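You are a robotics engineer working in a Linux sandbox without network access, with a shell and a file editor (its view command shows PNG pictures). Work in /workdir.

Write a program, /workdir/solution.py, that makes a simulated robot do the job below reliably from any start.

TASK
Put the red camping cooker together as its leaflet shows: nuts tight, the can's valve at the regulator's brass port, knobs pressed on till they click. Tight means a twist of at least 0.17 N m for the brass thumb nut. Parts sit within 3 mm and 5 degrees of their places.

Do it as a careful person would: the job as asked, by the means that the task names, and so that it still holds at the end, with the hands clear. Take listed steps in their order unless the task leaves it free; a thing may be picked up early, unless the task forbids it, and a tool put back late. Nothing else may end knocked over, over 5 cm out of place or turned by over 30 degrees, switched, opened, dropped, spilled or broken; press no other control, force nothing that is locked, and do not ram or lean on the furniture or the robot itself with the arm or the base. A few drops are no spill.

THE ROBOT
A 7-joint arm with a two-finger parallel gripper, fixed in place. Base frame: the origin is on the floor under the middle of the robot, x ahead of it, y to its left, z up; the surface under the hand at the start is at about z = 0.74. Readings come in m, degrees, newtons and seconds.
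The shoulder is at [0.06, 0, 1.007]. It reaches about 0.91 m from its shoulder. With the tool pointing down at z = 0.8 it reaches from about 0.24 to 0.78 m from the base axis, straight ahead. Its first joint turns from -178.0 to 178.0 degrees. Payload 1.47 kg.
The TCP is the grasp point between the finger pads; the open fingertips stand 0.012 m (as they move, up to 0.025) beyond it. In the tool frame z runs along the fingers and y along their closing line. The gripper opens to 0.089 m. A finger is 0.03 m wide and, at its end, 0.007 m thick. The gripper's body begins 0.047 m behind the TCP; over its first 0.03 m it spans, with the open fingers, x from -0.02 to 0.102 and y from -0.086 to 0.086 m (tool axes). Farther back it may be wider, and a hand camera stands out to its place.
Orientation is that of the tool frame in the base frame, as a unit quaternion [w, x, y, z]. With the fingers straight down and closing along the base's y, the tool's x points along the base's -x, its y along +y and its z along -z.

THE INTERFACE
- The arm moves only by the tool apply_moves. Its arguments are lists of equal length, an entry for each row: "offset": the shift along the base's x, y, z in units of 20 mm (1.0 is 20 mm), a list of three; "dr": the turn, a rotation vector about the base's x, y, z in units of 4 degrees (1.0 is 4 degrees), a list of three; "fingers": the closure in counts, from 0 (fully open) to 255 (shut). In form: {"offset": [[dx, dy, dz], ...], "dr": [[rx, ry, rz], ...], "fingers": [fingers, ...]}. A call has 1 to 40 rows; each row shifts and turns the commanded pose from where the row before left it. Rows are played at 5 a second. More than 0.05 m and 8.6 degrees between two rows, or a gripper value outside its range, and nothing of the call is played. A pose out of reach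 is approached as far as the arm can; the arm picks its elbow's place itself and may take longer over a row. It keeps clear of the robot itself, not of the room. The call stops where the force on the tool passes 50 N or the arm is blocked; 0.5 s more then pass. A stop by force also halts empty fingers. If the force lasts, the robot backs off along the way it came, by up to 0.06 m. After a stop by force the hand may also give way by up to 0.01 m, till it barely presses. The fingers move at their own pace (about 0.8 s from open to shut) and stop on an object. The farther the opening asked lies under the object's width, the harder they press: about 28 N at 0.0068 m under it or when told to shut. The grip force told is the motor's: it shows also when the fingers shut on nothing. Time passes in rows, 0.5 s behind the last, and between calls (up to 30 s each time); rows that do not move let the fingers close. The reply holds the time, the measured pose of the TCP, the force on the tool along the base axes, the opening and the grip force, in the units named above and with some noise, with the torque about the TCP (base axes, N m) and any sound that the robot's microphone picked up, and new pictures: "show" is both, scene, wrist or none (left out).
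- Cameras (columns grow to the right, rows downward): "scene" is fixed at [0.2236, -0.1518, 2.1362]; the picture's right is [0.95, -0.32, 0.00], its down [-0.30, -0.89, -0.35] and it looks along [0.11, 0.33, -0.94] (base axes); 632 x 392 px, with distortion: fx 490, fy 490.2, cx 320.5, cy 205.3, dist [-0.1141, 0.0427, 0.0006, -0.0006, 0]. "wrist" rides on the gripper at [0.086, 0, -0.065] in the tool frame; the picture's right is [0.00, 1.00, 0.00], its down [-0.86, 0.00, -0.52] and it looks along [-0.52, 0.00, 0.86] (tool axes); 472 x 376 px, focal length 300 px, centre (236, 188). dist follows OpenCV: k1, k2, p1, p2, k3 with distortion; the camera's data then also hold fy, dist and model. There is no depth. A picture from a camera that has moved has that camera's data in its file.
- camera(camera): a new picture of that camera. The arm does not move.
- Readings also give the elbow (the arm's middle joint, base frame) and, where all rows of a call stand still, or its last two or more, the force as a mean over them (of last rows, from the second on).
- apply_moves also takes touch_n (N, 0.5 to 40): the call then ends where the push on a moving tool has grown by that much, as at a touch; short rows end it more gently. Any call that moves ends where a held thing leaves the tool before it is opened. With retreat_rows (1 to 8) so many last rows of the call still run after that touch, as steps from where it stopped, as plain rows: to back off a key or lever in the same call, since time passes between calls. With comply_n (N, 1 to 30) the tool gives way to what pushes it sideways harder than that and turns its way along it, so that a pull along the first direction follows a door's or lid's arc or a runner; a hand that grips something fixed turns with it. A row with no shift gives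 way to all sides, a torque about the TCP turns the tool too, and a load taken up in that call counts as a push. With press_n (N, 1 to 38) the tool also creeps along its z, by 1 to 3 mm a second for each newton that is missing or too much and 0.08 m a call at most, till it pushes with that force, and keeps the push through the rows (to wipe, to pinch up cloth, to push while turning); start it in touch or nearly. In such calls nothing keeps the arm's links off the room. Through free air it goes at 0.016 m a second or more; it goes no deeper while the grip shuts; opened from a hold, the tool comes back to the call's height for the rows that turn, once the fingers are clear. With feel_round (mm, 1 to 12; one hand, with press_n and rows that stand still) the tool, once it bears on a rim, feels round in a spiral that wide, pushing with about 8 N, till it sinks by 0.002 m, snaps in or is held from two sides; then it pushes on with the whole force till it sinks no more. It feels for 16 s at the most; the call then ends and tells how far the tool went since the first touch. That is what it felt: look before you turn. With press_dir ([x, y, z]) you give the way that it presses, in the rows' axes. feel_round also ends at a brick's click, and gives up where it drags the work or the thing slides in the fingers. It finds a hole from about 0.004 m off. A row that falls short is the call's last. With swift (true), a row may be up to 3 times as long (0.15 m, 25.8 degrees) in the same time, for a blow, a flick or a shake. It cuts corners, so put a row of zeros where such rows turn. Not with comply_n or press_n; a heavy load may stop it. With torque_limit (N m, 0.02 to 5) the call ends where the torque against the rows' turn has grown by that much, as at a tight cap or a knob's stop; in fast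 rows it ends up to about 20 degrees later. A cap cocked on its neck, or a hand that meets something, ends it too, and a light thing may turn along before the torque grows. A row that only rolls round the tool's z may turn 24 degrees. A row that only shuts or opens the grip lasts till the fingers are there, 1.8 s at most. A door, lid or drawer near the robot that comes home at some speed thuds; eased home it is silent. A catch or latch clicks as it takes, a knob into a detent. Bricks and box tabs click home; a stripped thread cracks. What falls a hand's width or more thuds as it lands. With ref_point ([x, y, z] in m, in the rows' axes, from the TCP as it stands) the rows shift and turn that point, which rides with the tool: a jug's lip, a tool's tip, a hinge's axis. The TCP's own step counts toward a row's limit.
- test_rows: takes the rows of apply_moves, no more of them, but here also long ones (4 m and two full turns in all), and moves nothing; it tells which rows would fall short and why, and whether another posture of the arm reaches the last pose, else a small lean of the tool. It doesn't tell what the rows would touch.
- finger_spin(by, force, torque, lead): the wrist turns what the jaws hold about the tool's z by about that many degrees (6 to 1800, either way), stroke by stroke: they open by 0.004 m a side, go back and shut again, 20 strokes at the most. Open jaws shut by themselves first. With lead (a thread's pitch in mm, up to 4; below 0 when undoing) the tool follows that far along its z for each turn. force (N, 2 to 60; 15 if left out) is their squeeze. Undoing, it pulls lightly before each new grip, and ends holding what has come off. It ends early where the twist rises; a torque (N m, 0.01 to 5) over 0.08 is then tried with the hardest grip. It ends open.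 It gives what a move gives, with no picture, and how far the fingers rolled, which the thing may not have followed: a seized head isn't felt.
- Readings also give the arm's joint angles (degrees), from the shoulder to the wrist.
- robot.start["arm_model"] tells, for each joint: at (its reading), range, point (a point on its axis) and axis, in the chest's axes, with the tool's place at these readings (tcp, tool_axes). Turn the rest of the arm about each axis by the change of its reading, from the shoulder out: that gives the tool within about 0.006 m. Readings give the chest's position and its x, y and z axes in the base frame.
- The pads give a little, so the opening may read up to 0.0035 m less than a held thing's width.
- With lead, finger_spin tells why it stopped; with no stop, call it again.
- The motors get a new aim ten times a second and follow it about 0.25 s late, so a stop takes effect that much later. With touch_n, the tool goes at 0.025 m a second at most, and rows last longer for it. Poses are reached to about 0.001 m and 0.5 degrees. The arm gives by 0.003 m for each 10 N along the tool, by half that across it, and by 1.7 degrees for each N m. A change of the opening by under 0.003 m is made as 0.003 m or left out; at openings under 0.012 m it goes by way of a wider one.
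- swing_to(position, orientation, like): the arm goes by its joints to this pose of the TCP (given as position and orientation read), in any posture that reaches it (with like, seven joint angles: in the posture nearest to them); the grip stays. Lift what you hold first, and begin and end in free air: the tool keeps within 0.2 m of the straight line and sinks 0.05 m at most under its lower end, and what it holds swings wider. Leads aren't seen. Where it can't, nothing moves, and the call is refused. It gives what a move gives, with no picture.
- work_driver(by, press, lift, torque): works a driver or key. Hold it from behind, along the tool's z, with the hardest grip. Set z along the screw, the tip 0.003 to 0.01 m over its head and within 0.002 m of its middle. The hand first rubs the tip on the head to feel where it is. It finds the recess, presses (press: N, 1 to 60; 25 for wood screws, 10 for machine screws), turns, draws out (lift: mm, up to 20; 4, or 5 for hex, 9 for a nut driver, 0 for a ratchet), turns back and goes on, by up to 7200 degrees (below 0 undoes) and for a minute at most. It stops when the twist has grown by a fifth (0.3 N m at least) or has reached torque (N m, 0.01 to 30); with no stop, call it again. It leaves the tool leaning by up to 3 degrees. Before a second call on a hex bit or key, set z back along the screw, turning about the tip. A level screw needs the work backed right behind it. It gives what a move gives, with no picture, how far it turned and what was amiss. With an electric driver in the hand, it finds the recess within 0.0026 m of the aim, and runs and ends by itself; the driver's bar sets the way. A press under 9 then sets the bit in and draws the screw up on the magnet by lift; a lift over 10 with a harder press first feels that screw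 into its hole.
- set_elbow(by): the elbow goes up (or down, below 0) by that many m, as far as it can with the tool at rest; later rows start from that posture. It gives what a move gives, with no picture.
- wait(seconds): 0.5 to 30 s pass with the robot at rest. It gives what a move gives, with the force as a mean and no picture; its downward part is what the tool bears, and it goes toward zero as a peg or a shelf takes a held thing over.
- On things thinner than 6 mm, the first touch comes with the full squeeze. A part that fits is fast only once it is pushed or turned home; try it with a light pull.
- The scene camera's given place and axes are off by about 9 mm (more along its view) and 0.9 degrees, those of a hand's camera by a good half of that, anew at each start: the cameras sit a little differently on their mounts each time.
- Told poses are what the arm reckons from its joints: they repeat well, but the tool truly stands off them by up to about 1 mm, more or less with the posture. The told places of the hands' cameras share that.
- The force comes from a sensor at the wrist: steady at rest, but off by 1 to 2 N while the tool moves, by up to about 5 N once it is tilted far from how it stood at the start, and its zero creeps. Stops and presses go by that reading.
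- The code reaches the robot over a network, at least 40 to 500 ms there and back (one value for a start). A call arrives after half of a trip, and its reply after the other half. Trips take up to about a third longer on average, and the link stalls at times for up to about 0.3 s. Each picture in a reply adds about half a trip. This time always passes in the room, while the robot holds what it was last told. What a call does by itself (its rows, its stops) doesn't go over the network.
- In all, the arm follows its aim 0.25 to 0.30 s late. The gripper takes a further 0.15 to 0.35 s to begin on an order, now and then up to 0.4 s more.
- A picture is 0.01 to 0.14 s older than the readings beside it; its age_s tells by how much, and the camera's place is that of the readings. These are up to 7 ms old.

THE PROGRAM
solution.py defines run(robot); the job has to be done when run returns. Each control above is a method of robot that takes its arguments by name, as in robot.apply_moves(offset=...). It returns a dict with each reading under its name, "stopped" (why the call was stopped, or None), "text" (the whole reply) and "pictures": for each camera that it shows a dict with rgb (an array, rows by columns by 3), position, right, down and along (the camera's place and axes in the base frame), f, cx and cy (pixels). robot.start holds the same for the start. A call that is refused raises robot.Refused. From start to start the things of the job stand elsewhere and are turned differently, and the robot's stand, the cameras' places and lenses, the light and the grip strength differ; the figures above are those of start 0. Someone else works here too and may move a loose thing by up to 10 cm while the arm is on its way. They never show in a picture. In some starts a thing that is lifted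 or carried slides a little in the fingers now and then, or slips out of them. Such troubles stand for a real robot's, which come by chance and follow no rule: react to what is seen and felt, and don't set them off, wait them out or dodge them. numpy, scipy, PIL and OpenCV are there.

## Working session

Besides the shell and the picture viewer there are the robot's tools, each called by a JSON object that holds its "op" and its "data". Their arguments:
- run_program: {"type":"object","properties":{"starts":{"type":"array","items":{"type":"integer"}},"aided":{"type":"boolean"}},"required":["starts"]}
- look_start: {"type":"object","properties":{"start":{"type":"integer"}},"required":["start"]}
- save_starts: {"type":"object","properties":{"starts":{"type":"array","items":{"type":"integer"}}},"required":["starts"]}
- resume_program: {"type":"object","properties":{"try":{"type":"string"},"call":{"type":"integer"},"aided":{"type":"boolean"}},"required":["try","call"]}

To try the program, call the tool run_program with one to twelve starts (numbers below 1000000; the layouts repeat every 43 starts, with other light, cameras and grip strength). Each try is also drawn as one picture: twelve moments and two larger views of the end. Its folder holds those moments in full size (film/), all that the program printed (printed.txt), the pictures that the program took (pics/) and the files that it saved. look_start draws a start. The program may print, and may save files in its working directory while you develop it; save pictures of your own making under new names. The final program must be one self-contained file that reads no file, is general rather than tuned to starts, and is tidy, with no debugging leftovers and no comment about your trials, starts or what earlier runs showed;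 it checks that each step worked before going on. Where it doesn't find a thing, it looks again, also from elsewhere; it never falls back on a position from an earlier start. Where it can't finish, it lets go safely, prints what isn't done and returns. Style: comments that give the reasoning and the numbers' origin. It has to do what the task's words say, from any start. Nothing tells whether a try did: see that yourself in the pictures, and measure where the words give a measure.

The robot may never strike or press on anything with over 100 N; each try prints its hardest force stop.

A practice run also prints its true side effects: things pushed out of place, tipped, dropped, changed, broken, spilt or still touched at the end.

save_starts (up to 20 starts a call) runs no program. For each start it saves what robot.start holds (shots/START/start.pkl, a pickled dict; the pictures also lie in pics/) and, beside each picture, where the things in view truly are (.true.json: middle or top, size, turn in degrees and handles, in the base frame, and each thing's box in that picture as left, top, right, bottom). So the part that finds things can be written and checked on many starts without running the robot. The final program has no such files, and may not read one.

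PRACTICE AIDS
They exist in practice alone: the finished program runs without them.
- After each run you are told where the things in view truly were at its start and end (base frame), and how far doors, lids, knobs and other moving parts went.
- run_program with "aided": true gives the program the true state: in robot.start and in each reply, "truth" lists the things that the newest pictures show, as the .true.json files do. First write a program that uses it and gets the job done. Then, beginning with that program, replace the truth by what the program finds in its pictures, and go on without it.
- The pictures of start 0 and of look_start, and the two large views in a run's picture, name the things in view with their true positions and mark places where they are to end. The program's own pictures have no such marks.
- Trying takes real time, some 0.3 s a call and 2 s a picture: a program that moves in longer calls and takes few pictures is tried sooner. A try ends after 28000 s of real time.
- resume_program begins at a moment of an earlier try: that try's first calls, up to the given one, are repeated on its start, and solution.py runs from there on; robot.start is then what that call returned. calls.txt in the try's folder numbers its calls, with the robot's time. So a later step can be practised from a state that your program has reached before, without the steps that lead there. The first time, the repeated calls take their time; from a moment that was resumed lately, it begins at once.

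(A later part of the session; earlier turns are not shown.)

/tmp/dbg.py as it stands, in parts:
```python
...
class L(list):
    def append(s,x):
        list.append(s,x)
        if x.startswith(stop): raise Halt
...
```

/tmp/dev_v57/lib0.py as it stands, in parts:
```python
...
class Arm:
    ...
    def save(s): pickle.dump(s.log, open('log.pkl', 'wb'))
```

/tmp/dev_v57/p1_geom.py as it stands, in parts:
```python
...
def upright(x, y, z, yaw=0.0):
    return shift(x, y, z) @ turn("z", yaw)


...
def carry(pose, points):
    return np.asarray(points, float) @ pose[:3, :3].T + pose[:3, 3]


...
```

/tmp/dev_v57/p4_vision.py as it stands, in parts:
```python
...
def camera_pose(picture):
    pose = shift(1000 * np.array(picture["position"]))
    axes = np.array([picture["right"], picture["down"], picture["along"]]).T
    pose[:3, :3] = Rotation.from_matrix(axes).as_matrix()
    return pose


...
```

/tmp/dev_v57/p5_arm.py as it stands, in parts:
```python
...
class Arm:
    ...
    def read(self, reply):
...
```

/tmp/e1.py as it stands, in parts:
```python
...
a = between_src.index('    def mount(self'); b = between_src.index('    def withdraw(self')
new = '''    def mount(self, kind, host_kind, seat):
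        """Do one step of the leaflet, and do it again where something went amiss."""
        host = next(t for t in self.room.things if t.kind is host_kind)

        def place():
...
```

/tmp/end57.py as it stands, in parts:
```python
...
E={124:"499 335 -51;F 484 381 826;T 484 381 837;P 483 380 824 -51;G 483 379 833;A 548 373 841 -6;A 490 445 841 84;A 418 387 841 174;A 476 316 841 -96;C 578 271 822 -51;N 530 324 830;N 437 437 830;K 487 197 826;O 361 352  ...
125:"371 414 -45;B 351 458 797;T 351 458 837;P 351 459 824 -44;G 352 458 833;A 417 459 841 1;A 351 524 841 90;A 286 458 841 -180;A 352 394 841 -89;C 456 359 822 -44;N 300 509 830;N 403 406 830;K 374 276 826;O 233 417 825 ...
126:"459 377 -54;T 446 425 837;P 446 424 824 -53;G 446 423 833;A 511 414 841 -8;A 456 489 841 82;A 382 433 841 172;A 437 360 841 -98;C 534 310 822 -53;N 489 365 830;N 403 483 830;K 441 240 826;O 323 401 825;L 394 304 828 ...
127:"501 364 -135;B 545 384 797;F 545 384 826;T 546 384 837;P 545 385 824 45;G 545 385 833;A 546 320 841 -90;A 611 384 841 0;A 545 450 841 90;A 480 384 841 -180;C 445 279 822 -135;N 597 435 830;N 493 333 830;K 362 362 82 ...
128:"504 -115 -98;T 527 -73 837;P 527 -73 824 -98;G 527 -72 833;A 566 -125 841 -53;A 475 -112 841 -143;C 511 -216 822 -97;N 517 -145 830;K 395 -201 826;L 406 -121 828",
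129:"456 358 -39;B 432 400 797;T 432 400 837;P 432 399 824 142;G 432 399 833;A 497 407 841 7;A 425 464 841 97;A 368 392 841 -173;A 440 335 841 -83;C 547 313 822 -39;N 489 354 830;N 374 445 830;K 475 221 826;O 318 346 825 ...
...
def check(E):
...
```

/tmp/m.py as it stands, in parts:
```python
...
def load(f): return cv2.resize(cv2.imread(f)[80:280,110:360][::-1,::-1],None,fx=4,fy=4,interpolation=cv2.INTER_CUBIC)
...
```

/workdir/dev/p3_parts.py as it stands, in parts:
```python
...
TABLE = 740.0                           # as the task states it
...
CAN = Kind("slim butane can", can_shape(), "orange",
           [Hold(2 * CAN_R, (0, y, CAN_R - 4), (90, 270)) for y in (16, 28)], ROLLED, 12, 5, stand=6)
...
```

View /workdir/v/a.png

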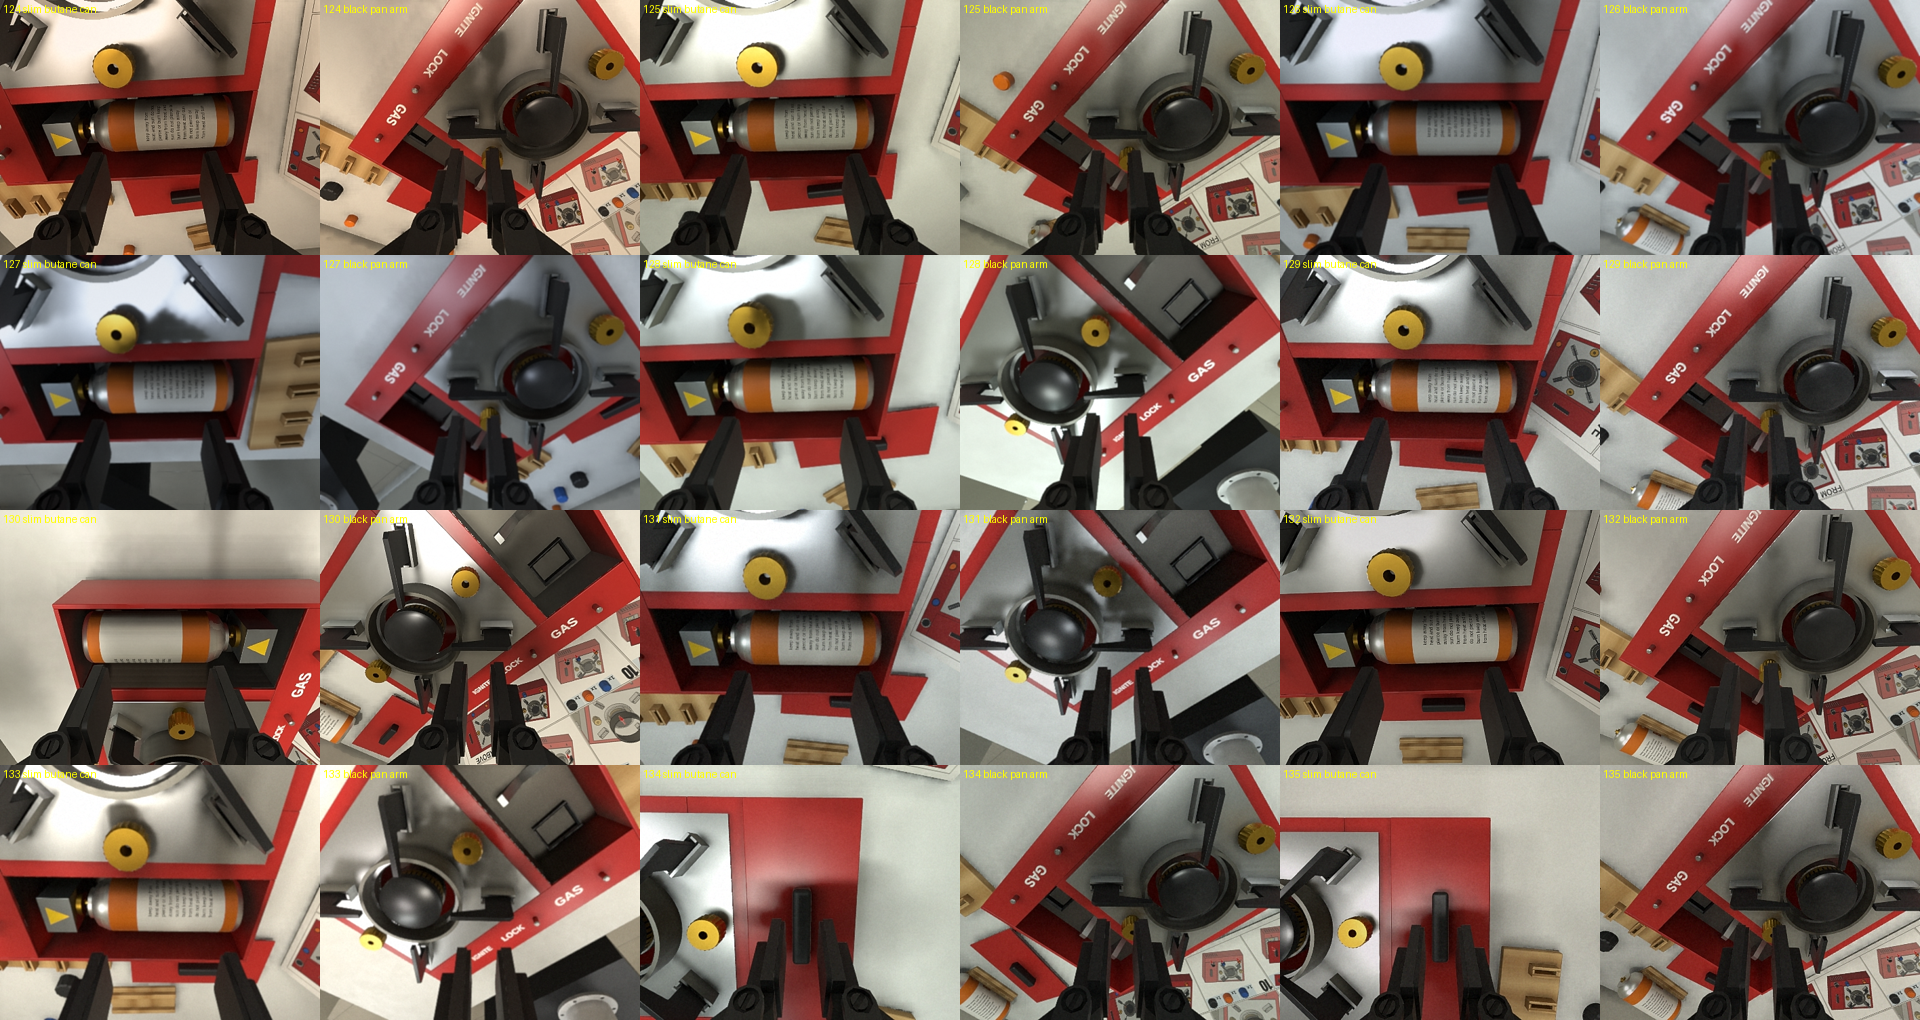

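```bash
cd /workdir; cat > /tmp/v2.py <<'EOF'
exec(open('/tmp/end57.py').read().split('check(E)\n')[0].rsplit('def check',1)[0])
from PIL import Image, ImageDraw
run=57;tiles=[]
def tile(f,txt):
    im=Image.open(f[:-4]+'png').convert('RGB').resize((320,255));ImageDraw.Draw(im).text((3,3),txt,fill=(255,0,255));tiles.append(np.array(im))
for n,t in E.items():
    x,y,yaw=map(float,t.split(';')[0].split());C=upright(x,y,TABLE,yaw)
    d=f'/workdir/runs/{run:03d}_start{n}'
    fs=sorted(glob.glob(d+'/pics/*_wrist.json'),key=lambda f:int(os.path.basename(f).split('_')[0]))[1:]
    ts=[float(l.split()[1]) for l in open(d+'/calls.txt') if 'camera' in l]
    P=[camera_pose(json.load(open(f))) for f in fs]
    if n in (134,135):
        target=carry(C@S[CAN][-1],CAN.middle)
        I=[i for i in range(len(P)) if np.linalg.norm(np.cross(target-P[i][:3,3],P[i][:3,2]))<9 and 170<np.linalg.norm(target-P[i][:3,3])<290]
        tile(fs[I[-2]],f'{n} can')
    S_=[i for i in range(15,len(P)) if abs(P[i][2,3]-1070)<4]
    print(n,len(fs),len(ts),'searches at',[round(ts[i]) for i in S_ if i<len(ts)])
    for i in S_[:3]:
        tile(fs[i-1],f'{n} before t={ts[i-1]:.0f}');tile(fs[i],f'{n} search t={ts[i]:.0f}')
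while len(tiles)%6: tiles.append(0*tiles[0])
Image.fromarray(np.vstack([np.hstack(tiles[i:i+6]) for i in range(0,len(tiles),6)])).save('/workdir/v/a.png')
EOF
python3 /tmp/v2.py
```

```text
124 125 125 searches at [149]
125 121 121 searches at []
126 121 121 searches at []
127 125 125 searches at []
128 127 127 searches at []
129 121 121 searches at []
130 137 137 searches at []
131 131 131 searches at []
132 180 180 searches at [287, 370, 451, 545, 1187]
133 144 144 searches at [94, 97, 100, 103, 108, 112, 115, 972, 975, 978, 981, 985, 990, 994, 997]
134 121 121 searches at []
135 121 121 searches at []
```

View /workdir/v/a.png

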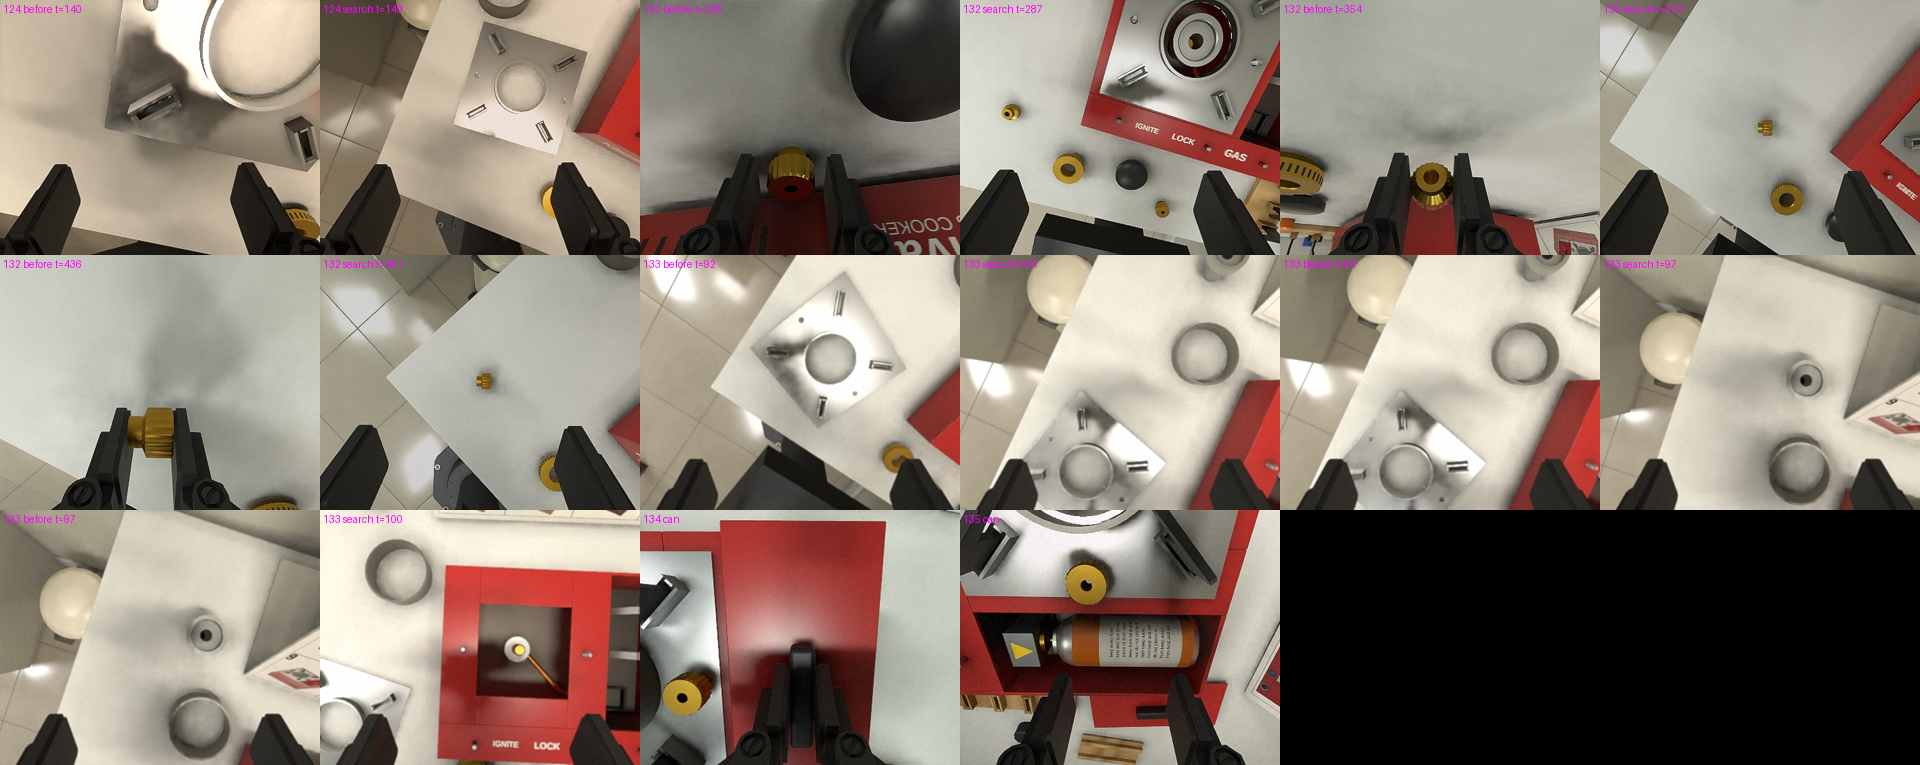

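```bash
cd /workdir; ls; cmp solution.py /tmp/solution_v57.py && echo same; cat /tmp/v2.py; ls -d tries/* 2>/dev/null | tail -15
```

```text
build.sh
dev
pics
runs
shots
solution.py
start0
tools
v
same
exec(open('/tmp/end57.py').read().split('check(E)\n')[0].rsplit('def check',1)[0])
from PIL import Image, ImageDraw
run=57;tiles=[]
def tile(f,txt):
    im=Image.open(f[:-4]+'png').convert('RGB').resize((320,255));ImageDraw.Draw(im).text((3,3),txt,fill=(255,0,255));tiles.append(np.array(im))
for n,t in E.items():
    x,y,yaw=map(float,t.split(';')[0].split());C=upright(x,y,TABLE,yaw)
    d=f'/workdir/runs/{run:03d}_start{n}'
    fs=sorted(glob.glob(d+'/pics/*_wrist.json'),key=lambda f:int(os.path.basename(f).split('_')[0]))[1:]
    ts=[float(l.split()[1]) for l in open(d+'/calls.txt') if 'camera' in l]
    P=[camera_pose(json.load(open(f))) for f in fs]
    if n in (134,135):
        target=carry(C@S[CAN][-1],CAN.middle)
        I=[i for i in range(len(P)) if np.linalg.norm(np.cross(target-P[i][:3,3],P[i][:3,2]))<9 and 170<np.linalg.norm(target-P[i][:3,3])<290]
        tile(fs[I[-2]],f'{n} can')
    S_=[i for i in range(15,len(P)) if abs(P[i][2,3]-1070)<4]
    print(n,len(fs),len(ts),'searches at',[round(ts[i]) for i in S_ if i<len(ts)])
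    for i in S_[:3]:
        tile(fs[i-1],f'{n} before t={ts[i-1]:.0f}');tile(fs[i],f'{n} search t={ts[i]:.0f}')
while len(tiles)%6: tiles.append(0*tiles[0])
Image.fromarray(np.vstack([np.hstack(tiles[i:i+6]) for i in range(0,len(tiles),6)])).save('/workdir/v/a.png')
```

```bash
cd /workdir; cat /tmp/v1.py; cat /tmp/end57.py; cat tools/ev.py | head -60
```

```text
exec(open('/tmp/end57.py').read().split('check(E)\n')[0].rsplit('def check',1)[0])
from PIL import Image, ImageDraw
run=int(sys.argv[1]) if len(sys.argv)>1 else 57
tiles=[]
for n,t in E.items():
    x,y,yaw=map(float,t.split(';')[0].split());C=upright(x,y,TABLE,yaw)
    fs=sorted(glob.glob(f'/workdir/runs/{run:03d}_start{n}/pics/*_wrist.json'),key=lambda f:int(os.path.basename(f).split('_')[0]))
    P=[camera_pose(json.load(open(f))) for f in fs]
    def aimed(i,target):
        d=target-P[i][:3,3];return np.linalg.norm(np.cross(d,P[i][:3,2]))<9 and 170<np.linalg.norm(d)<290
    for kind in (CAN,PAN_ARM):
        target=carry(C@S[kind][-1],kind.middle)
        i=[i for i in range(len(P)) if aimed(i,target)][-1]
        im=Image.open(fs[i][:-4]+'png').convert('RGB').resize((320,255));ImageDraw.Draw(im).text((3,3),f'{n} {kind.name}',fill=(255,255,0));tiles.append(np.array(im))
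Image.fromarray(np.vstack([np.hstack(tiles[i:i+6]) for i in range(0,24,6)])).save('/workdir/v/a.png')
exec(open('/workdir/tools/dv.py').read());exec(open('/workdir/dev/x_dev.py').read())
import collections
K=dict(B=BURNER,F=FLAME_RING,T=BURNER_TOP,P=DRIP_PLATE,G=GUARD,A=PAN_ARM,C=COVER,N=NUT,K=BLACK,O=ORANGE,L=BLUE)
E={124:"499 335 -51;F 484 381 826;T 484 381 837;P 483 380 824 -51;G 483 379 833;A 548 373 841 -6;A 490 445 841 84;A 418 387 841 174;A 476 316 841 -96;C 578 271 822 -51;N 530 324 830;N 437 437 830;K 487 197 826;O 361 352 825;L 437 259 828",
125:"371 414 -45;B 351 458 797;T 351 458 837;P 351 459 824 -44;G 352 458 833;A 417 459 841 1;A 351 524 841 90;A 286 458 841 -180;A 352 394 841 -89;C 456 359 822 -44;N 300 509 830;N 403 406 830;K 374 276 826;O 233 417 825;L 318 332 828",
126:"459 377 -54;T 446 425 837;P 446 424 824 -53;G 446 423 833;A 511 414 841 -8;A 456 489 841 82;A 382 433 841 172;A 437 360 841 -98;C 534 310 822 -53;N 489 365 830;N 403 483 830;K 441 240 826;O 323 401 825;L 394 304 828",
127:"501 364 -135;B 545 384 797;F 545 384 826;T 546 384 837;P 545 385 824 45;G 545 385 833;A 546 320 841 -90;A 611 384 841 0;A 545 450 841 90;A 480 384 841 -180;C 445 279 822 -135;N 597 435 830;N 493 333 830;K 362 362 826;L 419 418 828",
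128:"504 -115 -98;T 527 -73 837;P 527 -73 824 -98;G 527 -72 833;A 566 -125 841 -53;A 475 -112 841 -143;C 511 -216 822 -97;N 517 -145 830;K 395 -201 826;L 406 -121 828",
129:"456 358 -39;B 432 400 797;T 432 400 837;P 432 399 824 142;G 432 399 833;A 497 407 841 7;A 425 464 841 97;A 368 392 841 -173;A 440 335 841 -83;C 547 313 822 -39;N 489 354 830;N 374 445 830;K 475 221 826;O 318 346 825;L 412 271 828",
130:"442 428 134;B 461 384 797;F 461 384 826;T 461 384 837;P 461 385 824 -46;G 461 385 833;A 396 386 841 179;A 460 320 841 -91;A 526 384 841 -1;A 463 450 841 89;C 359 486 822 -46;N 511 331 830;N 411 437 830;K 443 567 826;O 581 422 825;L 498 509 828",
131:"514 -80 -92;T 532 -35 837;P 531 -35 824 -91;G 531 -34 833;A 576 -82 841 -46;A 579 10 841 43;A 487 13 841 134;A 484 -79 841 -137;C 532 -179 822 -91;N 534 38 830;N 530 -108 830;K 415 -177 826;O 421 23 825;L 417 -97 828",
132:"551 24 -91;B 569 68 797;T 569 68 837;P 569 68 824 -92;G 568 69 833;A 613 21 841 -47;A 616 113 841 43;A 524 116 841 133;A 522 24 841 -137;C 569 -77 822 -91;N 571 141 830;N 567 -5 830;K 452 -74 826;O 457 126 825;L 454 6 828",
133:"505 -70 -90;T 522 -25 837;P 522 -26 824 -90;G 522 -27 833;A 568 -72 841 -45;A 569 20 841 45;A 476 20 841 135;A 476 -72 841 -135;C 526 -170 822 -90;N 522 48 830;N 522 -98 830;K 409 -170 826;O 409 30 825;L 409 -90 828",
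134:"518 375 -35;B 492 415 797;T 492 415 837;P 491 416 824 -35;G 490 415 833;A 555 426 841 10;A 481 480 841 100;A 427 405 841 -170;A 502 352 841 -80;C 611 335 822 -35;N 432 458 830;N 551 373 830;K 544 239 826;O 381 355 825;L 479 286 828",
135:"548 372 -43;T 527 415 837;P 526 414 824 -43;G 526 414 833;A 591 417 841 2;A 523 480 841 92;A 460 412 841 -178;A 528 349 841 -88;C 634 320 822 -43;N 473 465 830;K 556 234 826;L 497 288 828"}
W={COOKER:np.eye(4)}; S=collections.defaultdict(list)
for k,h,s in STEPS: W[k]=W[h]@s; S[k].append(W[k])
def check(E):
  for n,t in E.items():
    t=t.split(';');x,y,yaw=map(float,t[0].split())
    # the cooker's turn is told in whole degrees; the knobs on their fixed stems refine it
    def offs(a):
        C=inverse(upright(x,y,TABLE,yaw+a));out=[]
        for e in t[1:]:
            e=e.split();k=K[e[0]];p=carry(C,np.array(e[1:4],float));s=min(S[k],key=lambda s:np.linalg.norm(p-carry(s,MID[k])))
            out.append((np.linalg.norm(p-carry(s,MID[k])),e[0],abs(wrap(float(e[4])-yaw-a-heading(s[:3,0]),360 if k is PAN_ARM else 180)) if len(e)>4 else 0))
        return out
    a=min(span(.5,.1),key=lambda a:sum(d*d for d,k,_ in offs(a) if k in 'KOLN'));o=offs(a)
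    print(n,len(o),'parts listed; worst offset %.1f mm (%s), worst turn %.1f deg'%(*max(o)[:2],max(q[2] for q in o)))
check(E)
"""true offsets of the parts from their seats, from the last aided sighting"""
import sys,glob,pickle,numpy as np,collections
exec(open('/workdir/tools/dv.py').read())
exec(open('/workdir/dev/x_dev.py').read())
W={COOKER:np.eye(4)}; SEATS=collections.defaultdict(list)
for k,h,s in STEPS: W[k]=W[h]@s; SEATS[k.name].append(W[k])
ALL=collections.defaultdict(list)
for r in sys.argv[1:]:
  for f in sorted(glob.glob(f'/workdir/runs/{int(r):03d}_start*/log.pkl')):
    log=pickle.load(open(f,'rb')); last={}
    for e in log:
        ck=[t for t in e['truth'] if t['name']==COOKER.name]
        if not ck or e['what']=='drop': continue
        own=e['pose'] if e['name']==COOKER.name else [p for n,p in e['things'] if n==COOKER.name][0]
        yaw=ck[0]['yaw']+np.clip(wrap(heading(own[:3,0])-ck[0]['yaw']),-.5,.5)
        C=upright(*(1000*np.array(ck[0]['centre'][:2])),TABLE,yaw)
        for t in e['truth']:
            if t['name'] not in SEATS: continue
            k=KINDS[t['name']]; p=carry(inverse(C),1000*np.array(t['centre']))
            d=[p-carry(s,MID[k]) for s in SEATS[k.name]]; i=int(np.argmin([np.linalg.norm(x) for x in d]))
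            if np.linalg.norm(d[i])<12:
                s=SEATS[k.name][i]
                last[k.name,i]=(s[:3,:3].T@d[i],t.get('tilt') or 0,wrap(t['yaw']-ck[0]['yaw']-heading(s[:3,0]),180) if k.alike is not ROUND else 0)
    out=[]
    if os.environ.get('K'): print(f.split('/')[-2],[v[0] for (n,i),v in last.items() if os.environ['K'] in n],[l.split('[')[1][:18] for l in open(f.replace('log.pkl','notes.txt')) if ' sits ' in l and os.environ['K'] in l]);continue
    for (n,i),(d,tilt,yaw) in last.items():
        if n==CAN.name: tilt=90-tilt
        ALL[n].append(np.r_[d,tilt,yaw])
        if np.linalg.norm(d)>2.2 or abs(tilt)>3 or abs(yaw)>3: out.append(f'{n}{i} {d} tilt{tilt} yaw{yaw:.0f}')
    print(f.split('/')[-2],len(last),'; '.join(out))
for n,v in ALL.items():
    v=np.array(v); print(f'{n:20s}',len(v),'mean',v.mean(0),'sd',v.std(0),'max',np.abs(v).max(0))
```

```bash
cd /workdir; cat > /tmp/v3.py <<'EOF'
exec(open('/tmp/end57.py').read().split('check(E)\n')[0].rsplit('def check',1)[0])
from PIL import Image, ImageDraw
run=57;tiles=[]
def tile(f,txt):
    im=Image.open(f[:-4]+'png').convert('RGB').resize((320,255));ImageDraw.Draw(im).text((3,3),txt,fill=(255,0,255));tiles.append(np.array(im))
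def load(n):
    d=f'/workdir/runs/{run:03d}_start{n}'
    fs=sorted(glob.glob(d+'/pics/*_wrist.json'),key=lambda f:int(os.path.basename(f).split('_')[0]))[1:]
    ts=[float(l.split()[1]) for l in open(d+'/calls.txt') if 'camera' in l]
    return fs,ts,[camera_pose(json.load(open(f))) for f in fs]
fs,ts,P=load(134)
x,y,yaw=map(float,E[134].split(';')[0].split());C=upright(x,y,TABLE,yaw)
target=carry(C@S[CAN][-1],CAN.middle)
I=[i for i in range(len(P)) if np.linalg.norm(np.cross(target-P[i][:3,3],P[i][:3,2]))<12 and 170<np.linalg.norm(target-P[i][:3,3])<290]
print(I)
for i in I[-6:]: tile(fs[i],f'134 can {i} t={ts[min(i,len(ts)-1)]:.0f}')
while len(tiles)%6: tiles.append(0*tiles[0])
for n,t0 in ((132,1187),(133,972)):
    fs,ts,P=load(n)
    i0=int(np.argmin(np.abs(np.array(ts)-t0)))
    for i in range(i0-3,i0+3): tile(fs[i],f'{n} {i} t={ts[i]:.0f}')
Image.fromarray(np.vstack([np.hstack(tiles[i:i+6]) for i in range(0,len(tiles),6)])).save('/workdir/v/a.png')
EOF
python3 /tmp/v3.py; for n in 124 132 133; do echo == $n; cat runs/057_start$n/printed.txt | head; done
```

```text
[96, 99, 100, 101]
== 124
The cooker is put together.
== 132
The cooker is put together.
== 133
The cooker is put together.
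```

View /workdir/v/a.png

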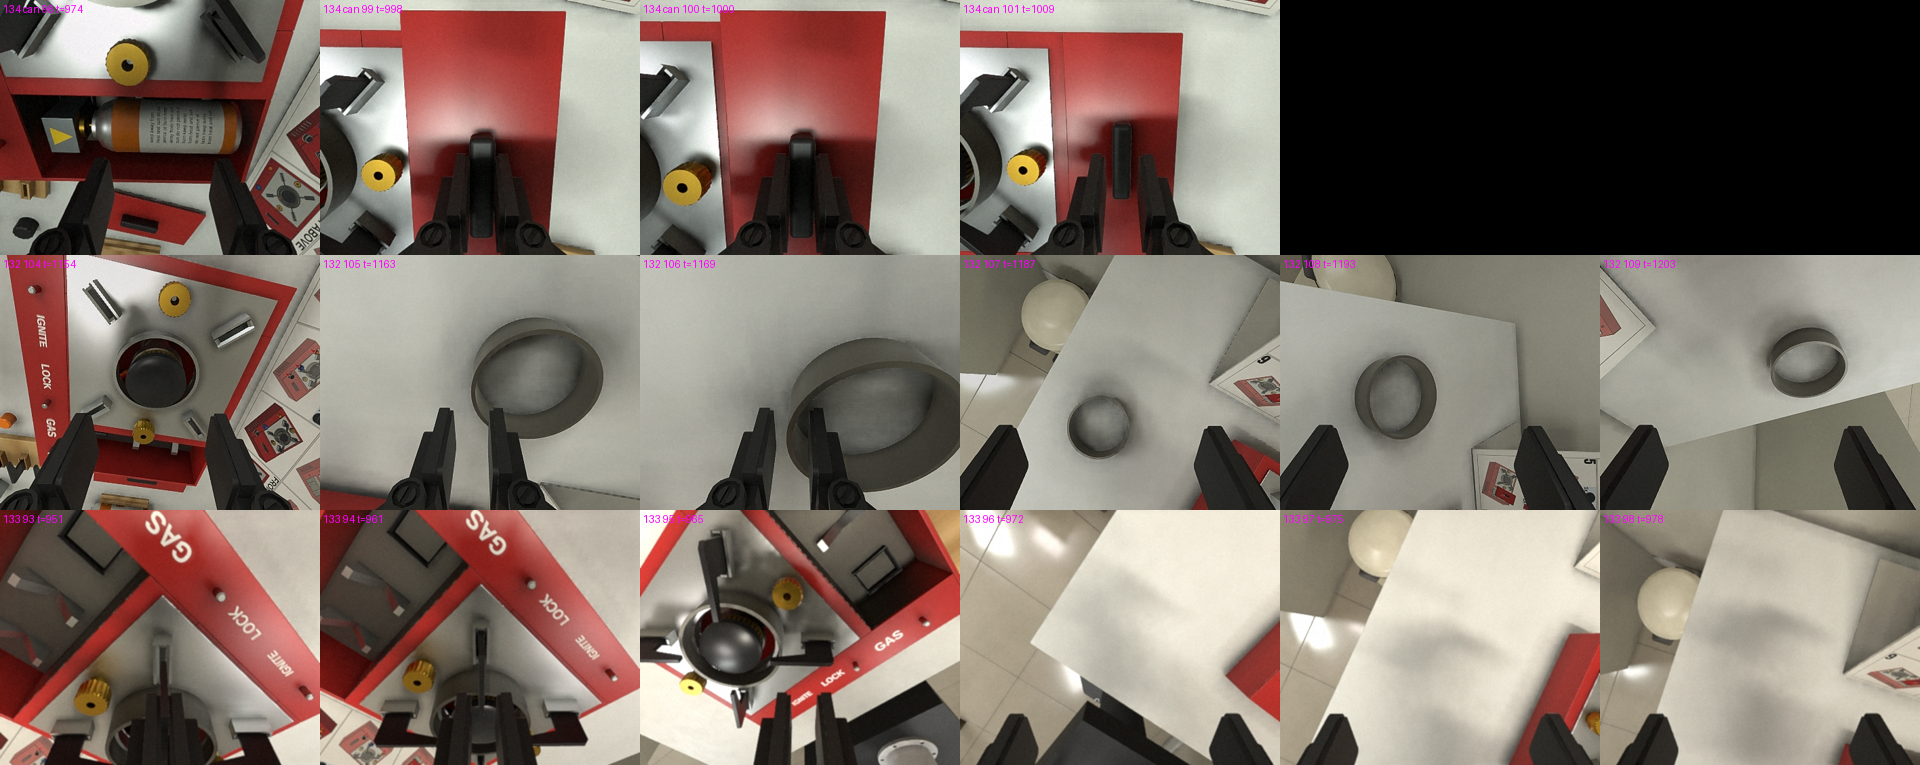

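```bash
cd /workdir; awk '$2>1160 && $2<1235' runs/057_start132/calls.txt | cut -c1-260; echo; awk '$2>270 && $2<300' runs/057_start132/calls.txt | cut -c1-260; ls runs/057_start132
```

```text
470 1160.1 s swing_to
471 1161.8 s swing_to
472 1163.0 s apply_moves
473 1163.1 s camera
474 1164.8 s apply_moves
475 1166.9 s apply_moves
476 1168.8 s apply_moves
477 1169.0 s camera
478 1171.0 s apply_moves
479 1173.5 s apply_moves
480 1175.6 s swing_to
481 1177.1 s apply_moves
482 1178.9 s apply_moves
483 1181.2 s apply_moves
484 1182.7 s swing_to
485 1185.1 s swing_to
486 1186.1 s swing_to
487 1187.2 s apply_moves
488 1187.4 s camera
489 1190.2 s swing_to
490 1191.4 s swing_to
491 1192.5 s apply_moves
492 1192.7 s camera
493 1196.6 s swing_to
494 1200.7 s swing_to
495 1201.8 s swing_to
496 1203.0 s apply_moves
497 1203.1 s camera
498 1206.1 s apply_moves
499 1210.0 s swing_to
500 1211.1 s swing_to
501 1212.2 s apply_moves
502 1212.4 s camera
503 1214.0 s apply_moves
504 1216.1 s apply_moves
505 1217.9 s apply_moves
506 1218.0 s camera
507 1220.1 s apply_moves
508 1222.6 s apply_moves
509 1224.4 s swing_to
510 1225.9 s swing_to
511 1227.0 s swing_to
512 1228.2 s apply_moves
513 1228.4 s camera
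514 1230.5 s apply_moves
515 1230.7 s camera
516 1232.4 s apply_moves
517 1234.9 s apply_moves

148 270.4 s apply_moves
149 272.6 s swing_to
150 275.3 s swing_to
151 276.9 s apply_moves
152 278.6 s apply_moves
153 280.7 s apply_moves
154 282.8 s apply_moves
155 285.3 s swing_to
156 286.4 s apply_moves
157 286.6 s camera
158 289.4 s swing_to
159 290.5 s apply_moves
160 290.7 s camera
161 295.0 s swing_to
162 296.2 s apply_moves
163 296.3 s camera
164 299.2 s apply_moves
calls.txt
film
film.png
pics
printed.txt
solution.py
```

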